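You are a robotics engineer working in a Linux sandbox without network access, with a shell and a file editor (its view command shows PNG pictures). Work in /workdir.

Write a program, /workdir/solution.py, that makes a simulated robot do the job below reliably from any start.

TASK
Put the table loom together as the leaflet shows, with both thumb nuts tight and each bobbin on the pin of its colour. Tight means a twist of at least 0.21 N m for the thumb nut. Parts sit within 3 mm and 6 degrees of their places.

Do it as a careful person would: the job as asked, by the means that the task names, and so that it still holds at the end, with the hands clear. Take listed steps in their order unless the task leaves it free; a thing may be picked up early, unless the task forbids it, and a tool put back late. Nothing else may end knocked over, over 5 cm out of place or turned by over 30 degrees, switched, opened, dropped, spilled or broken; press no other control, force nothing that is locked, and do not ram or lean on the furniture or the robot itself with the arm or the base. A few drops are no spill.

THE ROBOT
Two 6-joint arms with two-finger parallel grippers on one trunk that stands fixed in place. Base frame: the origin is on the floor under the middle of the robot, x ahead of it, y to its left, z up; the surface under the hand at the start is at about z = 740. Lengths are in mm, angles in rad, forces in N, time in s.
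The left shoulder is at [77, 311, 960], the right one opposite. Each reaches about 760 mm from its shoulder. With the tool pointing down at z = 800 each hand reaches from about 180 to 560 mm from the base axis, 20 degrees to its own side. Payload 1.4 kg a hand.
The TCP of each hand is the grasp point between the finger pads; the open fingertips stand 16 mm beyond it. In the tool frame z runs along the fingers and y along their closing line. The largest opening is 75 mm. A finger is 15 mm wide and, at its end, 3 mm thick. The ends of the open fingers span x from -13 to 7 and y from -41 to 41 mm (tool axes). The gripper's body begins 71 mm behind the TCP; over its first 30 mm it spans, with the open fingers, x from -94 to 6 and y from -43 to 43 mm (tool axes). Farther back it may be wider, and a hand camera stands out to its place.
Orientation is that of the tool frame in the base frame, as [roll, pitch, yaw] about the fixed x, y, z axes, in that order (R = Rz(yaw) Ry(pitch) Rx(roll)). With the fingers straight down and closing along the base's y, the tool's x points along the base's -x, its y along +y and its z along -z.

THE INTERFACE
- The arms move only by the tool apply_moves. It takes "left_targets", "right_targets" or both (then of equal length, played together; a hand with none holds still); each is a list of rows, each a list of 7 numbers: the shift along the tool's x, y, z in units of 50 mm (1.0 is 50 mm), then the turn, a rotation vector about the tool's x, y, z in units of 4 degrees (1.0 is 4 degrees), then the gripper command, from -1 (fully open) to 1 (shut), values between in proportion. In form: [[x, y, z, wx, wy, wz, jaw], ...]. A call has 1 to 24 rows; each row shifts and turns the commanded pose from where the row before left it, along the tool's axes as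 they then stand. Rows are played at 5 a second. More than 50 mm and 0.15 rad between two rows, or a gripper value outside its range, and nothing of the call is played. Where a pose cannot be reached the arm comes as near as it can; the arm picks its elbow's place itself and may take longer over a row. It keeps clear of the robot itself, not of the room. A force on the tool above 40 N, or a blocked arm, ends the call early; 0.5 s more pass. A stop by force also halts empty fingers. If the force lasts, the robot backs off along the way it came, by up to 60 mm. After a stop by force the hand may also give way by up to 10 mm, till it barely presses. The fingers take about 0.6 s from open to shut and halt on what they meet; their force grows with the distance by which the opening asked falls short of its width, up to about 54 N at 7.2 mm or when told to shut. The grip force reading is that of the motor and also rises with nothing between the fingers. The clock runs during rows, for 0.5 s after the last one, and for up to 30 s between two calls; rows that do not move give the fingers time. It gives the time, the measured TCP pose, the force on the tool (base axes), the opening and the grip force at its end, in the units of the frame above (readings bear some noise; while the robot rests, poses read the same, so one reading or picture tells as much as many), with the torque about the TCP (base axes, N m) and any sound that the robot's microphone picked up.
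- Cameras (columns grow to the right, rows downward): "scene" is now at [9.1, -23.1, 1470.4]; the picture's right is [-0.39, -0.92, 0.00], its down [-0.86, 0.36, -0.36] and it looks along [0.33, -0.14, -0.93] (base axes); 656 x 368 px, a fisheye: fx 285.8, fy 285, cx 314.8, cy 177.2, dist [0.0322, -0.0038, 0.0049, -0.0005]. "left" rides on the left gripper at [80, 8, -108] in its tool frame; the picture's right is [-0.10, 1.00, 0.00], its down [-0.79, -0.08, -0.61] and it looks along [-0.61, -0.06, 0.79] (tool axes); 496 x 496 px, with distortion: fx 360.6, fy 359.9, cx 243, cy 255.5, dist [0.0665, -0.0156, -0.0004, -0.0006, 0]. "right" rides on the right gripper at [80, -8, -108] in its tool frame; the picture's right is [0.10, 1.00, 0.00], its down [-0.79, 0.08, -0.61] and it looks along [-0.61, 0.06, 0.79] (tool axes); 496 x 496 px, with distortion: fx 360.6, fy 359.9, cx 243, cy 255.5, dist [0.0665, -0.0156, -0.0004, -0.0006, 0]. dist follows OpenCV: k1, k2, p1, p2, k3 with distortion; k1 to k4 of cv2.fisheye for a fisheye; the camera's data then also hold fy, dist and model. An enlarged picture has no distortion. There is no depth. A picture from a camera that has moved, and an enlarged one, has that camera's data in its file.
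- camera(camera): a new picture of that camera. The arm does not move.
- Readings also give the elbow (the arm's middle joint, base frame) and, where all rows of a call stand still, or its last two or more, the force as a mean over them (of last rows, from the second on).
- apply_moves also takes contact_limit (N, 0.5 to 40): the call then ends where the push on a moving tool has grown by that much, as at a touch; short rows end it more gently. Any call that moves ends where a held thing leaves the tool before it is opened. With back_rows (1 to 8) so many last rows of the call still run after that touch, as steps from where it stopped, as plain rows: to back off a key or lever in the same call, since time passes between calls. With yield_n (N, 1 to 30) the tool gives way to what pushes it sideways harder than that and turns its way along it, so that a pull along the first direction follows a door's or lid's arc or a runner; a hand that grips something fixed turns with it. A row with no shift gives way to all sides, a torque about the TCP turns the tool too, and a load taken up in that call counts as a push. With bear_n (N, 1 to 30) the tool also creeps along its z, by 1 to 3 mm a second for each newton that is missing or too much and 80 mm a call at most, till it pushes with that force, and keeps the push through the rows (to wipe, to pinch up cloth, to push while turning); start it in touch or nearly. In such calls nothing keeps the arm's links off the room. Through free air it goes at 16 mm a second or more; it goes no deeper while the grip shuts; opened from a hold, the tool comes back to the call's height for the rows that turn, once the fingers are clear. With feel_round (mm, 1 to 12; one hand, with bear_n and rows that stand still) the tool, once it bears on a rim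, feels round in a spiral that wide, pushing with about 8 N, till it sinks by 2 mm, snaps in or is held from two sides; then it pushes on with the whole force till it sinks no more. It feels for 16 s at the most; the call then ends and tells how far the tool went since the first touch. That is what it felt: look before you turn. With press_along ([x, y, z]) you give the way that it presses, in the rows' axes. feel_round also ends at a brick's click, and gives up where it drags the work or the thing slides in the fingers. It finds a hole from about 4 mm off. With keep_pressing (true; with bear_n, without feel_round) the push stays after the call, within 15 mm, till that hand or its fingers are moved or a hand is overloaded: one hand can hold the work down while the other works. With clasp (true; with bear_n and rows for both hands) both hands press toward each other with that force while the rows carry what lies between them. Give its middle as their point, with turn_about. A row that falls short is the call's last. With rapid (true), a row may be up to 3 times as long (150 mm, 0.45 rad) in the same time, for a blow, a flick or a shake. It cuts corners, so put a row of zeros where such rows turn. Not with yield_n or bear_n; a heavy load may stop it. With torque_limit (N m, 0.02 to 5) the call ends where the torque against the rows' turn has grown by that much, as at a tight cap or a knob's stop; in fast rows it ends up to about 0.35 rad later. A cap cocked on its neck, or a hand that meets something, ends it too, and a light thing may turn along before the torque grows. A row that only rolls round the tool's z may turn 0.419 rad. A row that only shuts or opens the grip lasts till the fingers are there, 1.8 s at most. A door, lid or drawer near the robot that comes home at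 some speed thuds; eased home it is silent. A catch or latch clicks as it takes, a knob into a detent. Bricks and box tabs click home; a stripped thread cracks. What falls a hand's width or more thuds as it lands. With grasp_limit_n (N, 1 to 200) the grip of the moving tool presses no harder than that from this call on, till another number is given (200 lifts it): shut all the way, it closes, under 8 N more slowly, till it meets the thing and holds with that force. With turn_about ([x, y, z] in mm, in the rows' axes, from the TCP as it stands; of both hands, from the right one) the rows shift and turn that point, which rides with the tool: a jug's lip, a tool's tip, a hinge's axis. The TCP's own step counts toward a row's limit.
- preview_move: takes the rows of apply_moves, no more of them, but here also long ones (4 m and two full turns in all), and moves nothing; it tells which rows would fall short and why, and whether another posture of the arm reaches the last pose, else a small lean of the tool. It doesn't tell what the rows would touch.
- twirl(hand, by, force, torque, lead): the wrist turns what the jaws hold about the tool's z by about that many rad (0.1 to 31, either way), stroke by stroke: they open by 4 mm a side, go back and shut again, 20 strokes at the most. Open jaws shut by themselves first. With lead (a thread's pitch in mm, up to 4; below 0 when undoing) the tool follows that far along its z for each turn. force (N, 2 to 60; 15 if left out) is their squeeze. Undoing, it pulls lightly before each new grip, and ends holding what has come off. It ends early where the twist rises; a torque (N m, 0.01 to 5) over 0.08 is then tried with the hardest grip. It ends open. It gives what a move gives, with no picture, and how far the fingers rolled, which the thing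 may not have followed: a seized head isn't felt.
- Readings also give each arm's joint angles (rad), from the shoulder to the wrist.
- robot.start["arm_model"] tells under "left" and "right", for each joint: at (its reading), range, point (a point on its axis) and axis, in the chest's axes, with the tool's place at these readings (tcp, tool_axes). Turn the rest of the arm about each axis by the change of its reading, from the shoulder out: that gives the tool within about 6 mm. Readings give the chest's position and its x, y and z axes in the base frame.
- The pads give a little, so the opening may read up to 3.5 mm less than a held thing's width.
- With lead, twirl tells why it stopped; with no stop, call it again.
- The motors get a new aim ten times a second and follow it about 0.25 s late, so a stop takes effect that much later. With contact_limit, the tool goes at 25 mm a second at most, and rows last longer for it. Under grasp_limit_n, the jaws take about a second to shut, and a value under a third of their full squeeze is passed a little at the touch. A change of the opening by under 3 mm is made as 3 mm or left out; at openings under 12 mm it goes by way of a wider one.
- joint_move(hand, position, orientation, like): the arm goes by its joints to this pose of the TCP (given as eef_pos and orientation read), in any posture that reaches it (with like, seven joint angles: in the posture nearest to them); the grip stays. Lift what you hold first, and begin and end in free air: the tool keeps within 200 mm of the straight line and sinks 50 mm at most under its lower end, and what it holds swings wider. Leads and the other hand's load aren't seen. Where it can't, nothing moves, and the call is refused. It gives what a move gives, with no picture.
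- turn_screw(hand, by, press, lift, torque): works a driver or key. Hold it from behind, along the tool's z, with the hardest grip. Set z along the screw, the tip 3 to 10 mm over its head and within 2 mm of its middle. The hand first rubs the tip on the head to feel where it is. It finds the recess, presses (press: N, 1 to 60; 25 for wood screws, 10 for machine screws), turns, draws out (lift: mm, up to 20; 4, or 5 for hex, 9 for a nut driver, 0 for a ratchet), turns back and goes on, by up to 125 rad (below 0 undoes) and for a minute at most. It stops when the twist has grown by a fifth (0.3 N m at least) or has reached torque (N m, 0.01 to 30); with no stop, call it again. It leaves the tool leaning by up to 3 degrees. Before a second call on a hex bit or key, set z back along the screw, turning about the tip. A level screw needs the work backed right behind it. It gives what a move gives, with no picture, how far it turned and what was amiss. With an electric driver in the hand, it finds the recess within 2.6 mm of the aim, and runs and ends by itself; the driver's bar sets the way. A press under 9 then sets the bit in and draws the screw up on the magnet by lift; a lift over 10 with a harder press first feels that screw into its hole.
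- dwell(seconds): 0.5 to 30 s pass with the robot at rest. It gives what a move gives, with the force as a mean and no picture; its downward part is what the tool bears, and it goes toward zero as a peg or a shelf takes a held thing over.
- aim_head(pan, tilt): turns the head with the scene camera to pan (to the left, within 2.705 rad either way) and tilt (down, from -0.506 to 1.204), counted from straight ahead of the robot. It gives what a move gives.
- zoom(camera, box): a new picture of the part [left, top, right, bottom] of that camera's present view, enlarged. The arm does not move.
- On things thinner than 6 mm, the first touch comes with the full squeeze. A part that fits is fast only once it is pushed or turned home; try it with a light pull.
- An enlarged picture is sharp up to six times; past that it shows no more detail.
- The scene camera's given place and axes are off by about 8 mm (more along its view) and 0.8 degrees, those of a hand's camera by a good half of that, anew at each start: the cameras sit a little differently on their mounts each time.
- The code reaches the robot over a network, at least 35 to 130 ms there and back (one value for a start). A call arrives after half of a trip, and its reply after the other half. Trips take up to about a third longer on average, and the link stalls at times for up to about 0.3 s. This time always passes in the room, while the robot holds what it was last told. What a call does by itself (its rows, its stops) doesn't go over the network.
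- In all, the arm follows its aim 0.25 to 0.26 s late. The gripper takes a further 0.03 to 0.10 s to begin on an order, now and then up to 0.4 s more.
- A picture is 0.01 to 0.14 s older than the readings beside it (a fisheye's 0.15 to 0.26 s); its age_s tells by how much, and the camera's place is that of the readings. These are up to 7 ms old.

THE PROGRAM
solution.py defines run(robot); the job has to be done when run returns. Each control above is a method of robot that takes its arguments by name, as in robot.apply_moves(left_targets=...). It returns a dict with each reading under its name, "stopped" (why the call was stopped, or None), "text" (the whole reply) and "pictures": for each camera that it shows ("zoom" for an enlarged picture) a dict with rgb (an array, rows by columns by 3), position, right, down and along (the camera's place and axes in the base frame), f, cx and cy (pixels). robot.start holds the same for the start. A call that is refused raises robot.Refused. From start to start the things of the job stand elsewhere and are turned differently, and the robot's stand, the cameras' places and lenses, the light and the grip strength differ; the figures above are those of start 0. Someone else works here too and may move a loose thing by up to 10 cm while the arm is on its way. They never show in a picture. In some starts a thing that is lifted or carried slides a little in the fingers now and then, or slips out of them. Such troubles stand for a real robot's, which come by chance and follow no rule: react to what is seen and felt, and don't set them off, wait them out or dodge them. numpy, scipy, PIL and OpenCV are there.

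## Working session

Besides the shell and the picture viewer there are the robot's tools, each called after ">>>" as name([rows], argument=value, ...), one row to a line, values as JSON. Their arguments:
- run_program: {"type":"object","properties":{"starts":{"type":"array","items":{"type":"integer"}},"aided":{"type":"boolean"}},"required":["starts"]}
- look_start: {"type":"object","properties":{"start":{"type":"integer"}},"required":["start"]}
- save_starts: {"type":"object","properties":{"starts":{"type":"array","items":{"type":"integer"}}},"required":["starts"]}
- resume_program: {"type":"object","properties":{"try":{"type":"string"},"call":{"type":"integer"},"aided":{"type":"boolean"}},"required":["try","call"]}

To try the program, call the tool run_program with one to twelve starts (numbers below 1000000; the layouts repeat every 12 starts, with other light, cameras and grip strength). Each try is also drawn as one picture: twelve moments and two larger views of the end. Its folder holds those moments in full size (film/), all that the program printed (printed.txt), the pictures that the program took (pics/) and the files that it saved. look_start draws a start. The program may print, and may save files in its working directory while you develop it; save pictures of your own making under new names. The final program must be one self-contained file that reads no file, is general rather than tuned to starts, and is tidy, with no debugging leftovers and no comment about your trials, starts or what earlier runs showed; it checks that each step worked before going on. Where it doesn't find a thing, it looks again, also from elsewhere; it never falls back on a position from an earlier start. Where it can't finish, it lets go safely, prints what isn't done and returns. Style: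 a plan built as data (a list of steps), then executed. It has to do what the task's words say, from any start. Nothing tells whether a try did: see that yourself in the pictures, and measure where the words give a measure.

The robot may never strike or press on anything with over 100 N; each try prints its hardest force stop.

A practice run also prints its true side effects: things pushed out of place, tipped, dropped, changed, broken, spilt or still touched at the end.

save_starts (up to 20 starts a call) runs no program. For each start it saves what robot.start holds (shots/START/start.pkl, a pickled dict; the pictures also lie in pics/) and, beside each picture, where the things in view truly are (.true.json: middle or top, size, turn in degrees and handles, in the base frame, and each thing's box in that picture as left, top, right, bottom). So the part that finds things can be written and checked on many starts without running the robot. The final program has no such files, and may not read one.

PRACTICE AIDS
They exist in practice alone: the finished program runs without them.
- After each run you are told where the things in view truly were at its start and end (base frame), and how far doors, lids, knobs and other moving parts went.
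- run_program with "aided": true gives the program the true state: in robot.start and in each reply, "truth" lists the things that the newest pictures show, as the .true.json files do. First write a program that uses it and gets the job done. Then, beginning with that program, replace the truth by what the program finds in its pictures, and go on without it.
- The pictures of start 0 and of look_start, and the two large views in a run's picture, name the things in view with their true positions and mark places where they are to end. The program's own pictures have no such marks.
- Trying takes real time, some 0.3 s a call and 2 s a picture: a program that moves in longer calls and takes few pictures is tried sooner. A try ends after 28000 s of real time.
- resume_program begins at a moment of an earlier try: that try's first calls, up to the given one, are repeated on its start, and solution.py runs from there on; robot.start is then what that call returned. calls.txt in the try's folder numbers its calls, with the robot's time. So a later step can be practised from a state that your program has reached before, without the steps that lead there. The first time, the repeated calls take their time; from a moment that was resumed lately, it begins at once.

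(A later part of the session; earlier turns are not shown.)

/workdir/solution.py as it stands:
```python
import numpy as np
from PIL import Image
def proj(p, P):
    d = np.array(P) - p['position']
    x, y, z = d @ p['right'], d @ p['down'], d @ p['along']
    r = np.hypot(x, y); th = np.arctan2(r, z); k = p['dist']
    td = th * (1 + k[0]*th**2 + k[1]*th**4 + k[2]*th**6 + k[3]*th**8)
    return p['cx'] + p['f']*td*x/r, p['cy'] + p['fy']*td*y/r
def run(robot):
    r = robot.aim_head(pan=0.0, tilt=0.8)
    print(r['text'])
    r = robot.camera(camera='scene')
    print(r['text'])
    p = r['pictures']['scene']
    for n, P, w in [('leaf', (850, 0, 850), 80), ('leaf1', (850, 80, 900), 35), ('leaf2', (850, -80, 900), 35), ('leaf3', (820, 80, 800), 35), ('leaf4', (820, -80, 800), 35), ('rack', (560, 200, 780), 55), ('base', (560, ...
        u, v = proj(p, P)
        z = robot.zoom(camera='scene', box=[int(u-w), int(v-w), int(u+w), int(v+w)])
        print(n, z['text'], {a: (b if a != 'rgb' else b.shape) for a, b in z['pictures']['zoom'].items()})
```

View /workdir/runs/003_start0/film.png

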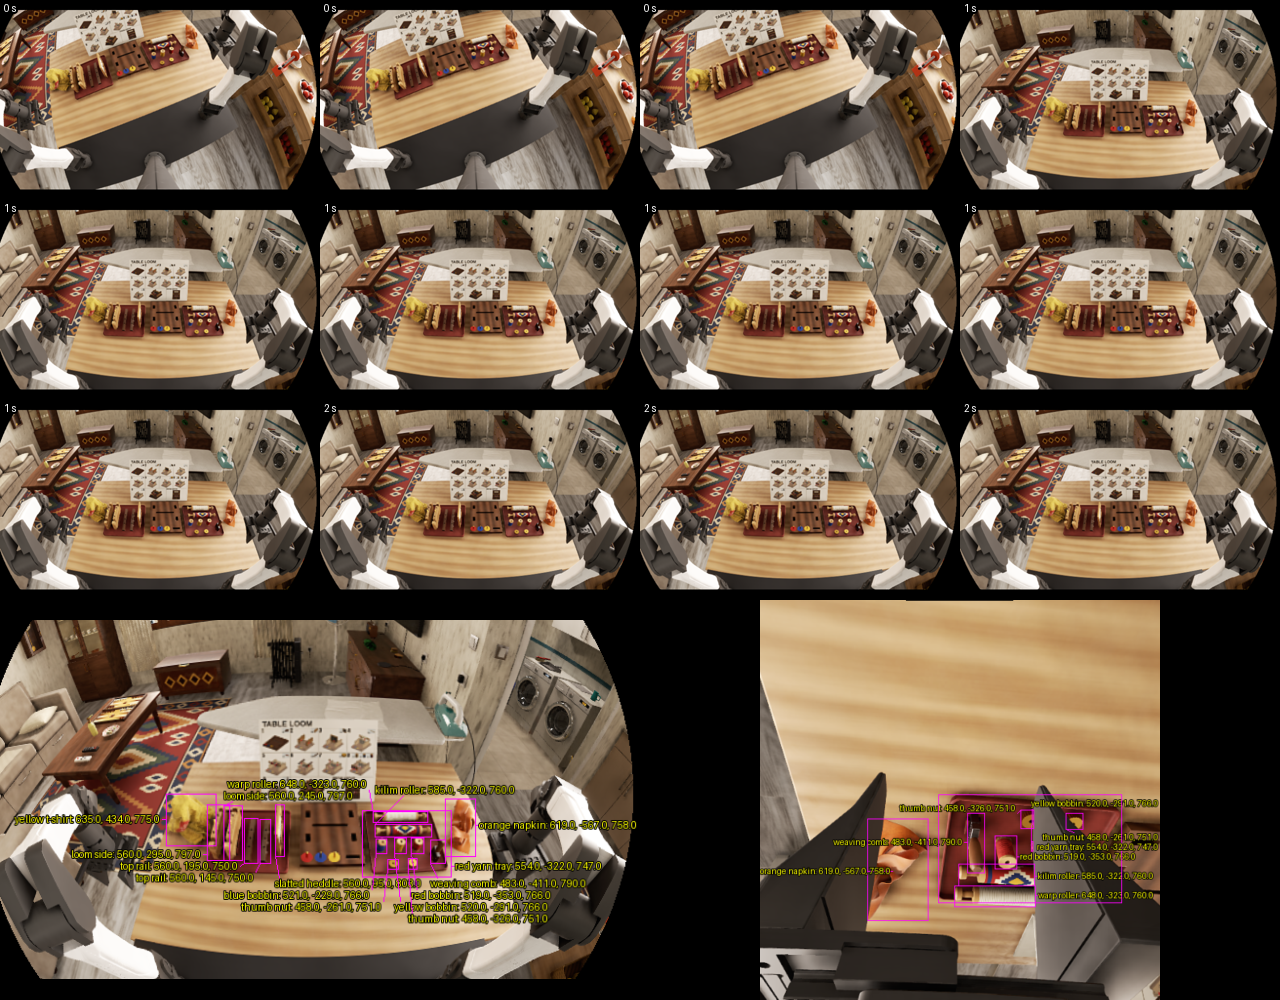

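View /workdir/runs/003_start0/pics/003_zoom.png

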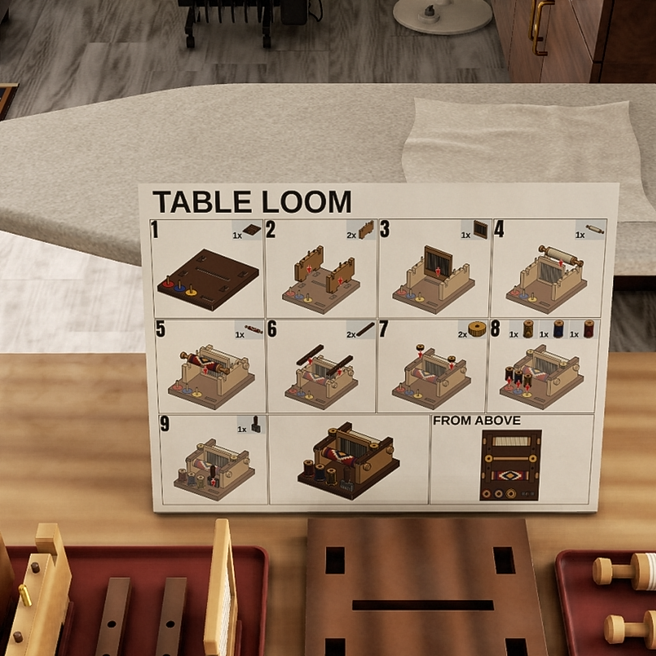

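View /workdir/runs/003_start0/pics/004_zoom.png

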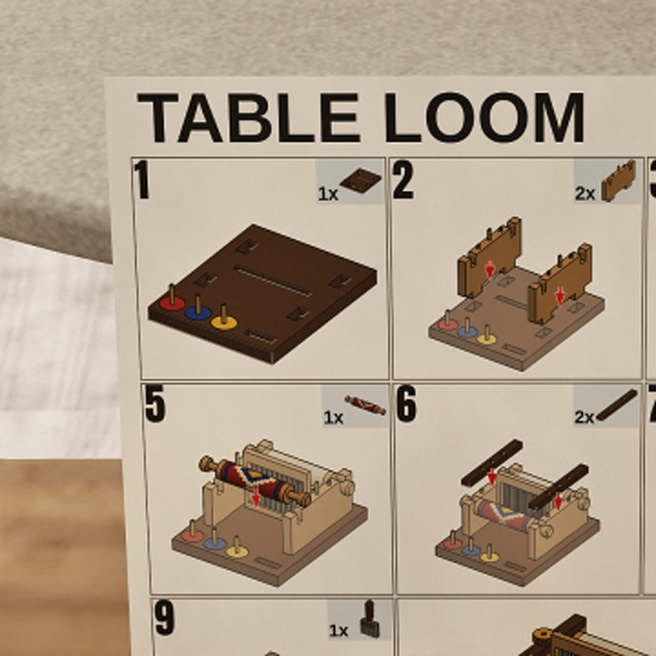

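View /workdir/runs/003_start0/pics/005_zoom.png

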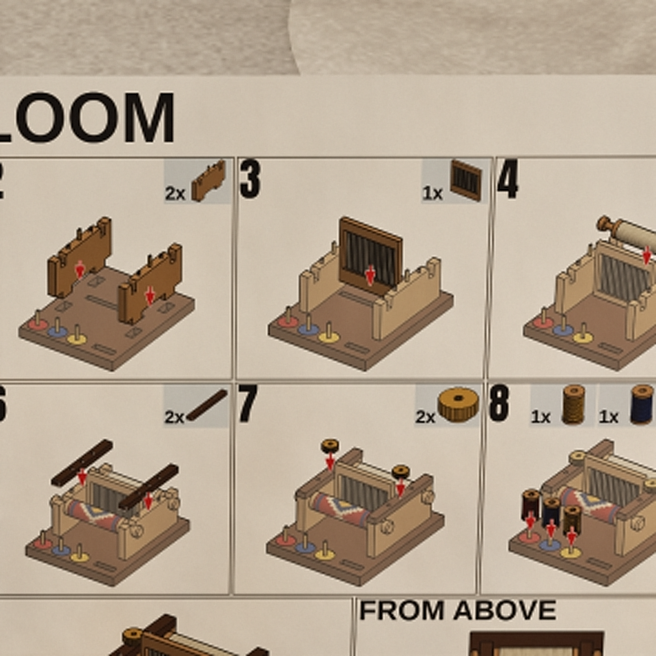

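View /workdir/runs/003_start0/pics/008_zoom.png

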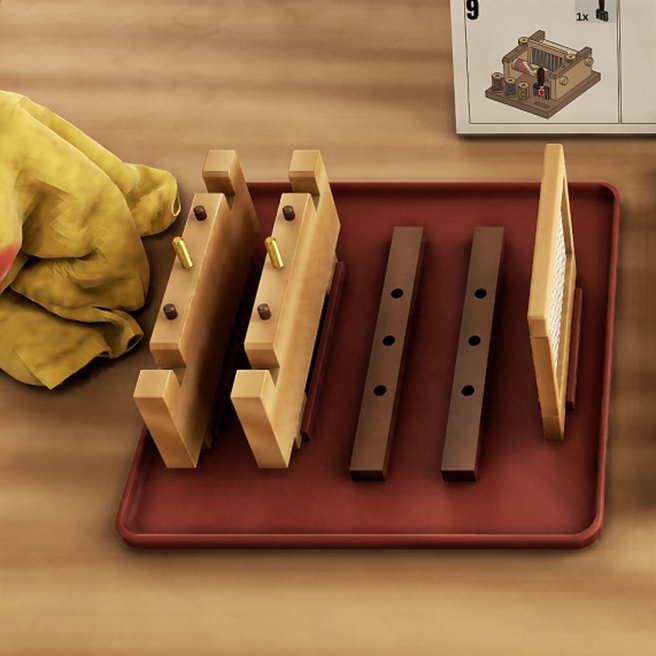

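View /workdir/runs/003_start0/pics/009_zoom.png

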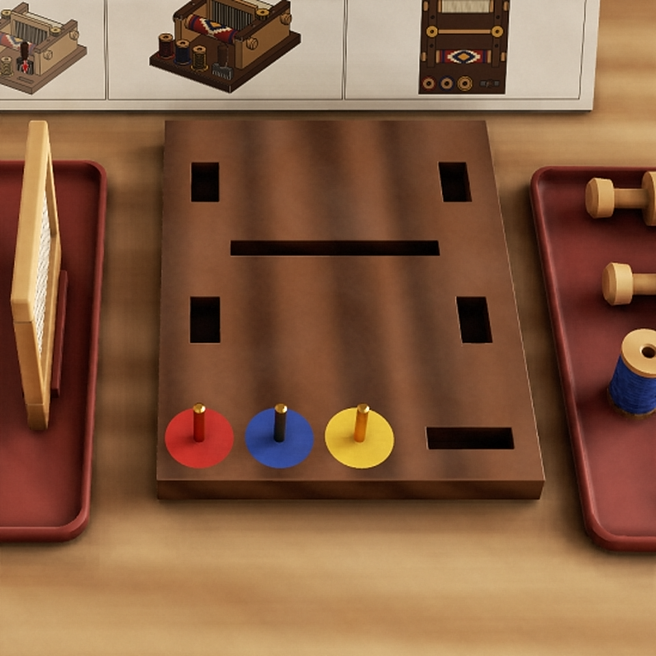

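View /workdir/runs/003_start0/pics/010_zoom.png

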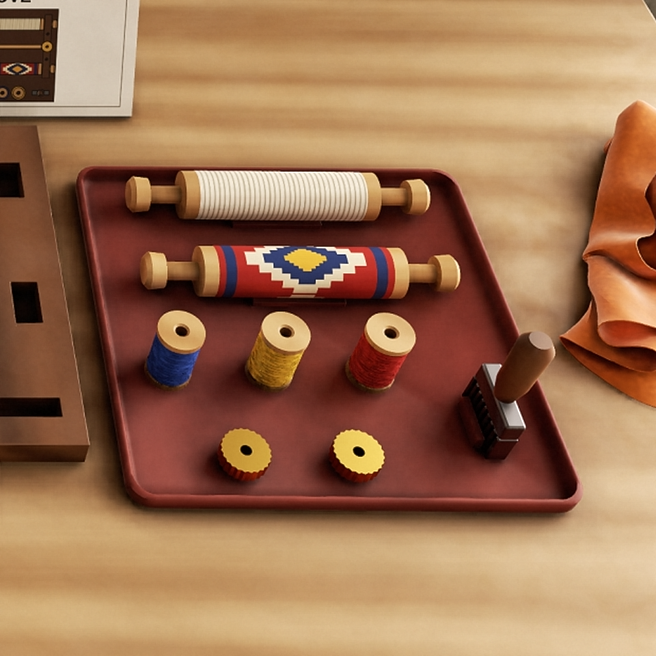

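```bash
cd /workdir; mkdir -p dev; grep -o '{"name": "loom board[^}]*}' shots/*/pics/*.true.json; grep -o '{"name": "red frame[^}]*}' shots/*/pics/*.true.json
cat > dev/kin.py <<'E'
import numpy as np, pickle
from scipy.spatial.transform import Rotation as Rot
def rv(v): return Rot.from_rotvec(v).as_matrix()
def T(R=np.eye(3),p=(0,0,0)):
    M=np.eye(4); M[:3,:3]=R; M[:3,3]=p; return M
class Kin:
    def __init__(s,m,chest=(0,0,960)):
        k=[0,1,3,4,5,6]
        s.at=np.array(m['at'])[k]; s.rng=np.array(m['range'])[k]
        s.pt=np.array(m['point'])[k]+chest; s.ax=np.array(m['axis'])[k]; s.ax/=np.linalg.norm(s.ax,axis=1)[:,None]
        s.T0=T(np.array(m['tool_axes']).T,np.array(m['tcp'])+chest)
    def fk(s,q,jac=False):
        M=np.eye(4); P=[];A=[]
        for i in range(6):
            P.append(M[:3,:3]@s.pt[i]+M[:3,3]); A.append(M[:3,:3]@s.ax[i])
            a=s.ax[i];t=q[i]-s.at[i]
            K=np.array([[0,-a[2],a[1]],[a[2],0,-a[0]],[-a[1],a[0],0]])
            R=np.eye(3)+np.sin(t)*K+(1-np.cos(t))*K@K
            M=M@T(R,s.pt[i]-R@s.pt[i])
        M=M@s.T0
        if not jac: return M
        P=np.array(P);A=np.array(A)
        return M,np.vstack([np.cross(A,M[:3,3]-P).T,A.T]),P
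    def ik(s,G,q=None):
        q=np.array(s.at if q is None else q,float)
        for it in range(60):
            M,J,_=s.fk(q,True)
            e=np.r_[G[:3,3]-M[:3,3],200*Rot.from_matrix(G[:3,:3]@M[:3,:3].T).as_rotvec()]
            if np.abs(e).max()<0.05: break
            J[3:]*=200
            d=np.linalg.solve(J.T@J+25*np.eye(6),J.T@e)
            d*=min(1,0.3/np.abs(d).max())
            q=np.clip(q+d,s.rng[:,0],s.rng[:,1])
        return q,np.abs(e).max()
def tool(yaw,tilt):
    """fingers lean forward by tilt in the direction yaw (deg)"""
    return rv([0,0,np.radians(yaw)])@rv([0,-np.radians(tilt),0])@np.diag([-1.,1,-1])
def load(s=0):
    d=pickle.load(open(f'/workdir/shots/{s}/start.pkl','rb'))
    return {h:Kin(d['arm_model'][h]) for h in('left','right')}
E
cd dev; python3 - <<'E'
from kin import *
np.set_printoptions(precision=2,suppress=True,linewidth=200)
K=load()
K2=load(5)
for h in K:
    q=np.array([0.3,1.0,0.8,0.4,1.2,0.5])
    print(K[h].fk(q)[:3,3],K2[h].fk(q)[:3,3])
print(tool(0,30))
k=K['left']
q,e=k.ik(T(tool(0,30),(560,300,820)));print(q,e)
# straight elbow angle
for q3 in np.arange(0.03,0.6,0.1):
    q[2]=q3; M,J,P=k.fk(q,True); print(q3,np.linalg.norm(P[3]-P[1]))
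print('max x for tilt, dy  (z=830), yaw 0, elbow>=0.3')
for tilt in (0,15,30,45,60,75):
    row=[]
    for dy in (0,100,200,300,350,400,450,500,550):
        best=None;q0=None
        for x in range(380,800,10):
            q,e=k.ik(T(tool(0,tilt),(x,300-dy,830)),q0)
            if e<0.5 and q[2]>0.3: best=x;q0=q
            elif best: break
        row.append(best)
    print(tilt,row)
E
```

```text
shots/10/pics/000_left.true.json:{"name": "loom board", "centre": [585.0, -20.0, 766.0], "size": [200.0, 250.0, 52.0], "yaw": -90.0, "tilt": 0, "foot_top_z": [740.0, 792.0], "box": [41, 230, 233, 375]}
shots/10/pics/000_right.true.json:{"name": "loom board", "centre": [585.0, -20.0, 766.0], "size": [200.0, 250.0, 52.0], "yaw": -90.0, "tilt": 0, "foot_top_z": [740.0, 792.0], "box": [430, 272, 500, 398]}
shots/10/pics/000_scene.true.json:{"name": "loom board", "centre": [585.0, -20.0, 766.0], "size": [200.0, 250.0, 52.0], "yaw": -90.0, "tilt": 0, "foot_top_z": [740.0, 792.0], "box": [212, 117, 291, 199]}
shots/10/pics/000_left.true.json:{"name": "red frame tray", "centre": [560.0, 245.0, 747.0], "size": [260.0, 250.0, 14.0], "yaw": -90.0, "tilt": 0, "foot_top_z": [740.0, 754.0], "box": [235, 187, 467, 352]}
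shots/10/pics/000_right.true.json:{"name": "red frame tray", "centre": [560.0, 245.0, 747.0], "size": [260.0, 250.0, 14.0], "yaw": -90.0, "tilt": 0, "foot_top_z": [740.0, 754.0]}
shots/10/pics/000_scene.true.json:{"name": "red frame tray", "centre": [560.0, 245.0, 747.0], "size": [260.0, 250.0, 14.0], "yaw": -90.0, "tilt": 0, "foot_top_z": [740.0, 754.0], "box": [139, 147, 219, 239]}
shots/11/pics/000_left.true.json:{"name": "red frame tray", "centre": [560.0, 195.0, 747.0], "size": [260.0, 250.0, 14.0], "yaw": -90.0, "tilt": 0, "foot_top_z": [740.0, 754.0], "box": [-15, 271, 194, 408]}
shots/11/pics/000_right.true.json:{"name": "red frame tray", "centre": [560.0, 195.0, 747.0], "size": [260.0, 250.0, 14.0], "yaw": -90.0, "tilt": 0, "foot_top_z": [740.0, 754.0]}
shots/11/pics/000_scene.true.json:{"name": "red frame tray", "centre": [560.0, 195.0, 747.0], "size": [260.0, 250.0, 14.0], "yaw": -90.0, "tilt": 0, "foot_top_z": [740.0, 754.0], "box": [176, 218, 267, 301]}
shots/3/pics/000_left.true.json:{"name": "red frame tray", "centre": [560.0, 295.0, 747.0], "size": [260.0, 250.0, 14.0], "yaw": -90.0, "tilt": 0, "foot_top_z": [740.0, 754.0], "box": [192, 180, 416, 342]}
shots/3/pics/000_right.true.json:{"name": "red frame tray", "centre": [560.0, 295.0, 747.0], "size": [260.0, 250.0, 14.0], "yaw": -90.0, "tilt": 0, "foot_top_z": [740.0, 754.0]}
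shots/3/pics/000_scene.true.json:{"name": "red frame tray", "centre": [560.0, 295.0, 747.0], "size": [260.0, 250.0, 14.0], "yaw": -90.0, "tilt": 0, "foot_top_z": [740.0, 754.0], "box": [140, 89, 220, 176]}
[657.86  31.32 943.99] [657.97  31.37 943.91]
[657.97 -31.3  943.99] [658.   -31.4  943.86]
[[-0.87  0.    0.5 ]
 [ 0.    1.    0.  ]
 [-0.5   0.   -0.87]]
[-0.    0.71  1.56  0.35  1.57 -0.  ] 0.002227761824656227
0.03 513.3403359699992
0.13 515.4059427517004
0.23 516.1839734962895
0.33000000000000007 515.6724805001807
0.43000000000000005 513.8727442206609
0.53 510.7892701306106
max x for tilt, dy  (z=830), yaw 0, elbow>=0.3
0 [540, 530, 500, 440, 400, None, None, None, None]
15 [600, 590, 560, 500, 460, 410, None, None, None]
30 [660, 650, 620, 570, 530, 480, 410, None, None]
45 [720, 720, 690, 640, 600, 550, 490, 390, None]
60 [780, 770, 740, 690, 660, 610, 560, 480, None]
75 [790, 790, 780, 730, 700, 660, 610, 540, 440]
```

```bash
cd /workdir; cat > dev/head0.py <<'E'
import numpy as np, pickle, time, os
from scipy.spatial.transform import Rotation as Rot
np.set_printoptions(precision=2,suppress=True,linewidth=200)
def rv(v): return Rot.from_rotvec(v).as_matrix()
def T(R=np.eye(3),p=(0,0,0)):
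    M=np.eye(4); M[:3,:3]=R; M[:3,3]=p; return M
def tool(yaw,tilt,spin=0):
    return rv([0,0,np.radians(yaw)])@rv([0,-np.radians(tilt),0])@np.diag([-1.,1,-1])@rv([0,0,np.radians(spin)])
def pose(r,h): return T(Rot.from_euler('xyz',r[h+'_orientation']).as_matrix(),r[h+'_eef_pos'])
def diff(A,B): return np.r_[B[:3,3]-A[:3,3],np.degrees(Rot.from_matrix(B[:3,:3]@A[:3,:3].T).as_rotvec())]
def rows(A,B,jaw,step=25,turn=0.1,n=None):
    w=Rot.from_matrix(A[:3,:3].T@B[:3,:3]).as_rotvec(); d=B[:3,3]-A[:3,3]
    n=n or int(max(1,np.ceil(np.linalg.norm(d)/step),np.ceil(np.linalg.norm(w)/turn)))
    return [[*map(float,(A[:3,:3]@rv(w*i/n)).T@d/n/50),*map(float,np.degrees(w)/n/4),jaw] for i in range(n)]
def proj(p, P):
    d = np.array(P) - p['position']
    x, y, z = d @ p['right'], d @ p['down'], d @ p['along']
    r = np.hypot(x, y); th = np.arctan2(r, z); k = p['dist']
    td = th * (1 + k[0]*th**2 + k[1]*th**4 + k[2]*th**6 + k[3]*th**8)
    return p['cx'] + p['f']*td*x/r, p['cy'] + p['fy']*td*y/r
class Log:
    def __init__(s,robot): s.r=robot; s.log=[('start',{},robot.start)]; s.start=robot.start; s.Refused=robot.Refused
    def __getattr__(s,n):
        def f(**k):
            t=time.time(); r=getattr(s.r,n)(**k); s.log.append((n,k,r))
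            print(f'#{len(s.log)-1} {n} {time.time()-t:.1f}s clock',r.get('clock'),'stopped',r.get('stopped'),list(r.get('pictures',{})))
            return r
        return f
    def save(s): pickle.dump(s.log,open('log.pkl','wb'))
E
cat dev/head0.py > solution.py; cat >> solution.py <<'E'
def run(robot):
    R=Log(robot)
    try: go(R)
    finally: R.save()
def go(R):
    print(os.getcwd(), os.path.exists('/workdir/dev'))
    r=R.aim_head(pan=0.0,tilt=0.95)
    p=R.camera(camera='scene')['pictures']['scene']
    for P in [(585,-70,760),(560,270,790),(560,140,780),(620,-322,760),(480,-330,770)]:
        u,v=proj(p,P); w=48
        print(R.zoom(camera='scene',box=[int(u-w),int(v-w),int(u+w),int(v+w)])['text'])
    for P in [(880,-200,850),(880,-70,800)]:
        u,v=proj(p,P); w=36
        print(R.zoom(camera='scene',box=[int(u-w),int(v-w),int(u+w),int(v+w)])['text'])
    cmd={h:pose(r,h) for h in('left','right')}
    def mv(h,G,jaw=-1):
        r=R.apply_moves(**{h+'_targets':rows(cmd[h],G,jaw,40,0.14)}); cmd[h]=G
        print('   off',diff(G,pose(r,h)),'F',r[h+'_force'],'q',r[h+'_joint angles']); return r
    def shot(h):
        print(R.zoom(camera=h,box=[0,0,496,496])['text'])
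    r=mv('right',T(tool(0,0),(420,-320,900))); print(r['text']); print({k:v for k,v in r.items() if k not in('pictures','text')})
    shot('right')
    r=R.dwell(seconds=2); print(diff(cmd['right'],pose(r,'right')))
    mv('right',T(tool(0,0),(420,-320,900)))
    mv('right',T(tool(0,0),(420,-320,900)))
    for d in (1,2,3,4,5,4,3,2,1,0,-1,-2): mv('right',T(tool(0,0),(420+d,-320,900)))
    mv('right',T(tool(0,10),(520,-320,880))); shot('right')
    mv('right',T(tool(40,10),(450,-120,900))); shot('right')
    mv('right',T(tool(0,20),(480,-70,900))); shot('right')
    mv('right',T(tool(70,10),(520,-170,900))); shot('right')
    mv('right',T(tool(90,40),(520,-60,900))); shot('right')
    mv('right',T(tool(0,0),(300,-400,950)))
    mv('left',T(tool(0,10),(480,250,930))); shot('left')
    mv('left',T(tool(-70,20),(520,340,930))); shot('left')
    mv('left',T(tool(60,10),(500,150,930))); shot('left')
    mv('left',T(tool(-30,10),(450,30,900))); shot('left')
    mv('left',T(tool(0,45),(450,100,1000)))
    p=R.camera(camera='scene')['pictures']['scene']
    u,v=proj(p,(380,100,1050)); w=90
    R.zoom(camera='scene',box=[int(u-w),max(0,int(v-w)),int(u+w),int(v+w)])
E
```

```text
(no output)
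```

>>> run_program(starts=[0], aided=true)

```text
start 0: the program ran to its end; ended at 45 s after 48 calls; force stops 0; side effects: none; picture: runs/004_start0/film.png
truly, at the start (base frame, mm): loom side middle [560.0, 295.0, 797.0], turned -90.0 degrees; top rail middle [560.0, 195.0, 750.0], turned -90.0 degrees; loom side middle [560.0, 245.0, 797.0], turned -90.0 degrees; top rail middle [560.0, 145.0, 750.0], turned -90.0 degrees; kilim roller middle [585.0, -322.0, 760.0], turned -91.0 degrees; warp roller middle [648.0, -323.0, 760.0], turned -91.0 degrees; slatted heddle middle [560.0, 95.0, 803.0], turned 0.0 degrees; weaving comb middle [483.0, -411.0, 790.0], turned -1.0 degrees; red bobbin middle [519.0, -353.0, 766.0], turned -91.0 degrees; blue bobbin middle [521.0, -229.0, 766.0], turned -91.0 degrees; yellow bobbin middle [520.0, -291.0, 766.0], turned -91.0 degrees; thumb nut middle [458.0, -261.0, 751.0], turned 89.0 degrees; thumb nut middle [458.0, -326.0, 751.0], turned 89.0 degrees; red yarn tray middle [554.0, -322.0, 747.0], turned -91.0 degrees; yellow t-shirt middle [635.0, 434.0, 775.0], its own corners (two of the hem, then the upper outer ends) [[656.0, 344.0, 754.0], [669.0, 429.0, 742.0], [707.0, 504.0, 741.0], [545.0, 395.0, 744.0]], the middle of its top edge [594.0, 520.0, 744.0], 22% lying open; orange napkin middle [619.0, -567.0, 758.0], its own corners [[627.0, -548.0, 741.0], [721.0, -593.0, 741.0], [531.0, -557.0, 780.0], [483.0, -553.0, 741.0]], 22% lying open
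truly, at the end (base frame, mm): loom side middle [560.0, 295.0, 797.0], turned -90.0 degrees; top rail middle [560.0, 195.0, 750.0], turned -90.0 degrees; loom side middle [560.0, 245.0, 797.0], turned -90.0 degrees; top rail middle [560.0, 145.0, 750.0], turned -90.0 degrees; kilim roller middle [585.0, -322.0, 760.0], turned -91.0 degrees; warp roller middle [648.0, -323.0, 760.0], turned -91.0 degrees; slatted heddle middle [560.0, 95.0, 803.0], turned 0.0 degrees; weaving comb middle [483.0, -411.0, 790.0], turned -1.0 degrees; red bobbin middle [519.0, -353.0, 766.0], turned -91.0 degrees; blue bobbin middle [521.0, -229.0, 766.0], turned -91.0 degrees; yellow bobbin middle [520.0, -291.0, 766.0], turned -91.0 degrees; thumb nut middle [458.0, -261.0, 751.0], turned 89.0 degrees; thumb nut middle [458.0, -326.0, 751.0], turned 89.0 degrees; red frame tray middle [560.0, 195.0, 747.0], turned -90.0 degrees; loom board middle [585.0, -70.0, 766.0], turned -90.0 degrees; red yarn tray middle [554.0, -322.0, 747.0], turned -91.0 degrees
mes; it has an f, cx and cy of its own
#29 apply_moves 2.1s clock 20.9 stopped None []
   off [ 0.2  -2.4  -1.4  -0.23  0.59 -0.45] F [-1.8, -1.3, -0.7] q [0.435, 0.66, 0.0, 1.253, 1.07, 1.527, -0.251]
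#30 zoom 1.0s clock None stopped None ['zoom']
1.03 times; it has an f, cx and cy of its own
#31 apply_moves 1.4s clock 22.9 stopped None []
   off [ 0.1  -0.5   2.2   0.09 -0.11  0.12] F [2.4, 0.1, 0.0] q [0.517, 0.703, 0.0, 1.176, 0.953, 1.74, 0.489]
#32 zoom 1.9s clock None stopped None ['zoom']
1.03 times; it has an f, cx and cy of its own
#33 apply_moves 2.1s clock 25.6 stopped None []
   off [-0.2   1.3   1.7   0.06 -0.24 -0.1 ] F [-6.3, -0.2, -1.4] q [0.302, 0.901, 0.0, 0.82, 1.311, 1.433, -0.911]
#34 zoom 1.5s clock None stopped None ['zoom']
1.03 times; it has an f, cx and cy of its own
#35 apply_moves 1.4s clock 27.2 stopped None []
   off [ 0.8  -2.8  -0.1  -0.12  0.07 -0.53] F [0.9, 0.4, -0.5] q [0.342, 0.84, 0.0, 1.011, 1.014, 0.923, -1.126]
#36 zoom 2.5s clock None stopped None ['zoom']
1.03 times; it has an f, cx and cy of its own
#37 apply_moves 3.0s clock 30.6 stopped None []
   off [ 2.3   1.7  -0.8   0.09 -0.11  0.49] F [0.7, 0.5, 0.0] q [-0.332, 0.122, 0.0, 1.817, 1.201, 1.567, -0.34]
#38 apply_moves 2.4s clock 32.8 stopped None []
   off [-2.3   0.4   0.1   0.02 -0.08 -0.09] F [-4.4, 0.1, -1.1] q [0.113, 0.602, 0.0, 1.22, 1.145, 1.59, 0.112]
#39 zoom 1.2s clock None stopped None ['zoom']
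1.03 times; it has an f, cx and cy of its own
#40 apply_moves 1.6s clock 35.2 stopped None []
   off [-0.5  -0.4   1.8   0.02 -0.37  0.02] F [2.2, 0.0, 0.1] q [-0.119, 0.742, 0.0, 0.983, 1.328, 1.232, -1.325]
#41 zoom 1.4s clock None stopped None ['zoom']
1.03 times; it has an f, cx and cy of its own
#42 apply_moves 3.9s clock 39.4 stopped None []
   off [ 0.    0.8   1.7  -0.38 -0.02 -0.07] F [0.1, -0.5, -0.7] q [0.295, 0.829, 0.0, 0.827, 1.442, 1.735, 1.339]
#43 zoom 1.7s clock None stopped None ['zoom']
1.03 times; it has an f, cx and cy of its own
#44 apply_moves 2.9s clock 42.5 stopped None []
   off [-0.1   0.9   3.5  -0.16 -0.47  0.19] F [2.4, -1.6, 1.3] q [0.602, 0.869, 0.0, 0.871, 1.22, 1.588, 0.08]
#45 zoom 1.1s clock None stopped None ['zoom']
1.03 times; it has an f, cx and cy of its own
#46 apply_moves 2.2s clock 44.5 stopped None []
   off [-0.7  -2.   -0.6  -0.14  0.42 -0.87] F [1.9, -1.7, 1.0] q [0.583, 0.171, 0.0, 1.696, 0.581, 1.957, 0.429]
#47 camera 2.7s clock None stopped None ['scene']
#48 zoom 1.5s clock None stopped None ['zoom']
```

```bash
cd /workdir; ls runs/004_start0 runs/004_start0/pics | tr '\n' ' '; head -c 7000 runs/004_start0/printed.txt
```

```text
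runs/004_start0: calls.txt film film.png log.pkl pics printed.txt solution.py  runs/004_start0/pics: 000_left.json 000_left.png 000_right.json 000_right.png 000_scene.json 000_scene.png 002_scene.json 002_scene.png 003_zoom.json 003_zoom.png 004_zoom.json 004_zoom.png 005_zoom.json 005_zoom.png 006_zoom.json 006_zoom.png 007_zoom.json 007_zoom.png 008_zoom.json 008_zoom.png 009_zoom.json 009_zoom.png 011_zoom.json 011_zoom.png 031_zoom.json 031_zoom.png 033_zoom.json 033_zoom.png 036_zoom.json 036_zoom.png 038_zoom.json 038_zoom.png 040_zoom.json 040_zoom.png 044_zoom.json 044_zoom.png 046_zoom.json 046_zoom.png 049_zoom.json 049_zoom.png 051_zoom.json 051_zoom.png 054_scene.json 054_scene.png 055_zoom.json 055_zoom.png /workdir/runs/004_start0 True
#1 aim_head 1.3s clock 1.3 stopped None []
#2 camera 3.9s clock None stopped None ['scene']
#3 zoom 1.5s clock None stopped None ['zoom']
6.63 times; it has an f, cx and cy of its own
#4 zoom 1.4s clock None stopped None ['zoom']
6.11 times; it has an f, cx and cy of its own
#5 zoom 1.2s clock None stopped None ['zoom']
6.53 times; it has an f, cx and cy of its own
#6 zoom 1.3s clock None stopped None ['zoom']
5.97 times; it has an f, cx and cy of its own
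#7 zoom 1.3s clock None stopped None ['zoom']
5.79 times; it has an f, cx and cy of its own
#8 zoom 1.2s clock None stopped None ['zoom']
7.86 times; it has an f, cx and cy of its own
#9 zoom 1.2s clock None stopped None ['zoom']
8.30 times; it has an f, cx and cy of its own
#10 apply_moves 1.5s clock 4.0 stopped None []
   off [-0.5  -0.4   1.1   0.21  0.11 -0.09] F [-2.3, -0.5, -0.7] q [-0.052, 0.543, 0.0, 1.449, 1.154, 1.567, -0.051]
clock: 4.0
left_eef_pos: [267.2, 457.4, 961.3]
left_orientation: [3.131, 0.0, -3.138]
left_force: [-0.5, 0.8, 0.1]
left_torque: [0.0, 0.0, 0.02]
left_width: 75.0
left_finger_force: 0.1
left_joint angles: [-0.555, 0.089, 0.0, 1.806, 1.241, 1.58, -0.553]
left_elbow: [97.2, 323.0, 1222.9]
right_eef_pos: [419.5, -320.4, 901.1]
right_orientation: [3.138, -0.002, 3.14]
right_force: [-2.3, -0.5, -0.7]
right_torque: [0.0, -0.06, 0.05]
right_width: 75.0
right_finger_force: 0.2
right_joint angles: [-0.052, 0.543, 0.0, 1.449, 1.154, 1.567, -0.051]
right_elbow: [216.2, -308.1, 1186.0]
right joints allow a turn about the tool's z of: [2.094, -2.094]
chest position: [0.1, -0.0, 960.0]
chest axes: [[1.0, 0.0, 0.0], [0.0, 1.0, 0.0], [0.0, 0.0, 1.0]]
head pan, tilt: [-0.002, 0.951]
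{'stopped': None, 'clock': 4.0, 'left_eef_pos': [267.2, 457.4, 961.3], 'left_orientation': [3.131, 0.0, -3.138], 'left_force': [-0.5, 0.8, 0.1], 'left_torque': [0.0, 0.0, 0.02], 'left_width': 75.0, 'left_finger_force': 0.1, 'left_joint angles': [-0.555, 0.089, 0.0, 1.806, 1.241, 1.58, -0.553], 'left_elbow': [97.2, 323.0, 1222.9], 'right_eef_pos': [419.5, -320.4, 901.1], 'right_orientation': [3.138, -0.002, 3.14], 'right_force': [-2.3, -0.5, -0.7], 'right_torque': [0.0, -0.06, 0.05], 'right_width': 75.0, 'right_finger_force': 0.2, 'right_joint angles': [-0.052, 0.543, 0.0, 1.449, 1.154, 1.567, -0.051], 'right_elbow': [216.2, -308.1, 1186.0], "right joints allow a turn about the tool's z of": [2.094, -2.094], 'chest position': [0.1, -0.0, 960.0], 'chest axes': [[1.0, 0.0, 0.0], [0.0, 1.0, 0.0], [0.0, 0.0, 1.0]], 'head pan, tilt': [-0.002, 0.951], 'truth': [{'name': 'loom side', 'centre': [560.0, 295.0, 797.0], 'size': [16.0, 170.0, 106.0], 'yaw': -90.0, 'tilt': 0, 'foot_top_z': [744.0, 850.0]}, {'name': 'top rail', 'centre': [560.0, 195.0, 750.0], 'size': [18.0, 170.0, 12.0], 'yaw': -90.0, 'tilt': 0, 'foot_top_z': [744.0, 756.0]}, {'name': 'loom side', 'centre': [560.0, 245.0, 797.0], 'size': [16.0, 170.0, 106.0], 'yaw': -90.0, 'tilt': 0, 'foot_top_z': [744.0, 850.0]}, {'name': 'top rail', 'centre': [560.0, 145.0, 750.0], 'size': [18.0, 170.0, 12.0], 'yaw': -90.0, 'tilt': 0, 'foot_top_z': [744.0, 756.0]}, {'name': 'kilim roller', 'centre': [585.0, -322.0, 760.0], 'size': [198.0, 32.0, 32.0], 'yaw': -91.0, 'tilt': 4, 'foot_top_z': [743.0, 777.0]}, {'name': 'warp roller', 'centre': [648.0, -323.0, 760.0], 'size': [198.0, 32.0, 32.0], 'yaw': -91.0, 'tilt': 4, 'foot_top_z': [743.0, 777.0]}, {'name': 'slatted heddle', 'centre': [560.0, 95.0, 803.0], 'size': [120.0, 10.0, 118.0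], 'yaw': 0.0, 'tilt': 0, 'foot_top_z': [744.0, 862.0]}, {'name': 'weaving comb', 'centre': [483.0, -411.0, 790.0], 'size': [44.0, 20.0, 92.0], 'yaw': -1.0, 'tilt': 0, 'foot_top_z': [744.0, 836.0]}, {'name': 'red bobbin', 'centre': [519.0, -353.0, 766.0], 'size': [28.0, 28.0, 45.0], 'yaw': -91.0, 'tilt': 0, 'foot_top_z': [744.0, 789.0]}, {'name': 'blue bobbin', 'centre': [521.0, -229.0, 766.0], 'size': [28.0, 28.0, 45.0], 'yaw': -91.0, 'tilt': 0, 'foot_top_z': [744.0, 789.0]}, {'name': 'yellow bobbin', 'centre': [520.0, -291.0, 766.0], 'size': [28.0, 28.0, 45.0], 'yaw': -91.0, 'tilt': 0, 'foot_top_z': [744.0, 789.0]}, {'name': 'thumb nut', 'centre': [458.0, -261.0, 751.0], 'size': [29.0, 29.0, 15.0], 'yaw': 89.0, 'tilt': 0, 'foot_top_z': [744.0, 759.0]}, {'name': 'thumb nut', 'centre': [458.0, -326.0, 751.0], 'size': [29.0, 29.0, 15.0], 'yaw': 89.0, 'tilt': 0, 'foot_top_z': [744.0, 759.0]}, {'name': 'red yarn tray', 'centre': [554.0, -322.0, 747.0], 'size': [260.0, 250.0, 14.0], 'yaw': -91.0, 'tilt': 0, 'foot_top_z': [740.0, 754.0]}, {'name': 'loom board', 'centre': [585.0, -70.0, 766.0], 'size': [200.0, 250.0, 52.0], 'yaw': -90.0, 'tilt': 0, 'foot_top_z': [740.0, 792.0]}, {'name': 'orange napkin', 'centre': [619.0, -567.0, 758.0], 'corners': [[483.0, -553.0, 741.0], [699.0, -625.0, 755.0], [725.0, -591.0, 766.0], [545.0, -479.0, 747.0]], 'top_z': 791.0, 'own_corners': [[627.0, -548.0, 741.0], [721.0, -593.0, 741.0], [531.0, -557.0, 780.0], [483.0, -553.0, 741.0]], 'lies_open': 0.22}]}
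#11 zoom 1.0s clock None stopped None ['zoom']
1.03 times; it has an f, cx and cy of its own
#12 dwell 2.7s clock 6.6 stopped None []
[ 0.   -0.1   1.1   0.21 -0.   -0.09]
#13 apply_moves 1.5s clock 7.4 stopped None []
   off [ 0.   -0.3   0.8   0.21 -0.   -0.09] F [-2.2, -0.2, 0.1] q [-0.052, 0.543, 0.0, 1.447, 1.152, 1.567, -0.051]
#14 apply_moves 0.6s clock 8.2 stopped None []
   off [ 0.   -0.3   0.8   0.21 -0.   -0.09] F [-1.3, -0.3, 0.0] q [-0.051, 0.543, 0.0, 1.447, 1.152, 1.567, -0.051]
#15 apply_moves 0.6s clock 9.0 stopped None []
   off [ 0.   -0.4   0.8   0.21 -0.   -0.09] F [-0.4, 0.8, -0.8] q [-0.052, 0.546, 0.0, 1.442, 1.154, 1.567, -0.051]
#16 apply_moves 0.9s clock 9.8 stopped None []
   off [-0.5  -0.5   0.3   0.21  0.11 -0.09] F [-0.4, -0.1, 0.1] q [-0.052, 0.552, 0.0, 1.436, 1.155, 1.567, -0.051]
#17 apply_moves 0.5s clock 10.7 stopped None []
   off [ 0.   -0.7   0.5   0.21 -0.   -0.09] F [-3.6, -0.1, -0.9] q [-0.052, 0.557, 0.0, 1.428, 1.159, 1.567, -0.051]
#18 apply_moves 0.7s clock 11.4 stopped None []
   off [-0.1  -0.3   0.6   0.21  0.11 -0.09] F [-3.6, 0.0, -0.8] q [-0.051, 0.56, 0.0, 1.421, 1.162, 1.567, -0.051]
#19 apply_moves 0.6s clock 12.2 stopped None []
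   off [ 0.   -0.4   0.9   0.21 -0.   -0.09] F [-0.8, 0.1, -0.3] q [-0.052, 0.564, 0.0, 1.414, 1.164, 1.567, -0.051]
#20 apply_moves 1.5s clock 13.1 stopped None []
   off [ 1.1   0.    0.9   0.21 -0.   -0.09] F [-0.8, -0.1, 0.2] q [-0.051, 0.564, 0.0, 1.414, 1.164, 1.567, -0.049]
#21 apply_moves 0.7s clock 13.8 stopped None []
   off [ 1.7  -0.6   0.6   0.21  0.11 -0.09] F [0.0, -0.3, 0.3] q [-0.052, 0.564, 0.0, 1.417, 1.162, 1.567, -0.049]
#22 apply_moves 0.6s clock 14.7 stopped None []
   off [ 0.8   0.1  -1.    0.21  0.52 -0.09] F [1.7, -1.0, -0.1] q [-0.051, 0.562, 0.0, 1.424, 1.162, 1.567, -0.049]
#23 apply_moves 0.7s clock 15.4 stopped None []
   off [ 0.1  -1.4  -1.4   0.21  0.46 -0.32] F [3.4, 0.5, 0.4] q [-0.054, 0.557, 0.0, 1.435, 1.159, 1.567, -0.051]
#2
```

```bash
cd /workdir/runs/004_start0; grep -A1 -E '^#2[4-8] ' printed.txt; cat calls.txt | tail -25 | tr '\n' ';'; cat > /workdir/dev/mont.py <<'E'
import sys,cv2,numpy as np
def mont(files,out,cols=3,size=520):
    ims=[]
    for f in files:
        im=cv2.imread(f) if isinstance(f,str) else f
        s=size/max(im.shape[:2]); im=cv2.resize(im,None,fx=s,fy=s,interpolation=cv2.INTER_AREA if s<1 else cv2.INTER_CUBIC)
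        c=np.zeros((size,size,3),np.uint8); c[:im.shape[0],:im.shape[1]]=im[:size,:size]
        if isinstance(f,str): cv2.putText(c,f.split('/')[-1][:-4],(4,14),0,0.5,(0,255,255),1)
        ims.append(c)
    while len(ims)%cols: ims.append(np.zeros_like(ims[0]))
    cv2.imwrite(out,np.vstack([np.hstack(ims[i:i+cols]) for i in range(0,len(ims),cols)]))
if __name__=='__main__': mont(sys.argv[4:],sys.argv[1],int(sys.argv[2]),int(sys.argv[3]))
E
python3 /workdir/dev/mont.py /tmp/m.png 3 496 pics/{011,031,033,036,038,040,044,046,049}_zoom.png; python3 /workdir/dev/mont.py /tmp/m2.png 2 656 pics/{008,009,055,051}_zoom.png
```

```text
#24 apply_moves 0.8s clock 16.2 stopped None []
   off [-0.4  -0.3  -0.9   0.21  0.63 -0.09] F [1.8, 0.3, 0.1] q [-0.052, 0.553, 0.0, 1.44, 1.159, 1.567, -0.049]
#25 apply_moves 0.9s clock 17.1 stopped None []
   off [ 0.6  -0.3  -1.    0.21  0.69 -0.09] F [0.3, -0.6, -0.7] q [-0.052, 0.553, 0.0, 1.44, 1.159, 1.567, -0.049]
#26 apply_moves 0.7s clock 17.9 stopped None []
   off [ 0.2   0.   -1.6   0.21  0.69 -0.09] F [2.3, 0.3, 0.8] q [-0.052, 0.55, 0.0, 1.449, 1.155, 1.567, -0.049]
#27 apply_moves 1.8s clock 19.1 stopped None []
   off [-1.   -2.1   1.1  -0.09  0.2  -0.05] F [-4.2, -0.1, -0.3] q [-0.045, 0.803, 0.0, 1.079, 1.089, 1.566, -0.045]
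#28 zoom 1.0s clock None stopped None ['zoom']
1.03 times; it has an f, cx and cy of its own
24 16.2 s apply_moves;25 17.1 s apply_moves;26 17.9 s apply_moves;27 19.1 s apply_moves;28 19.1 s zoom;29 20.9 s apply_moves;30 21.0 s zoom;31 22.9 s apply_moves;32 23.0 s zoom;33 25.6 s apply_moves;34 25.6 s zoom;35 27.2 s apply_moves;36 27.3 s zoom;37 30.6 s apply_moves;38 32.8 s apply_moves;39 32.8 s zoom;40 35.2 s apply_moves;41 35.3 s zoom;42 39.4 s apply_moves;43 39.4 s zoom;44 42.5 s apply_moves;45 42.5 s zoom;46 44.5 s apply_moves;47 44.5 s camera;48 44.6 s zoom;
```

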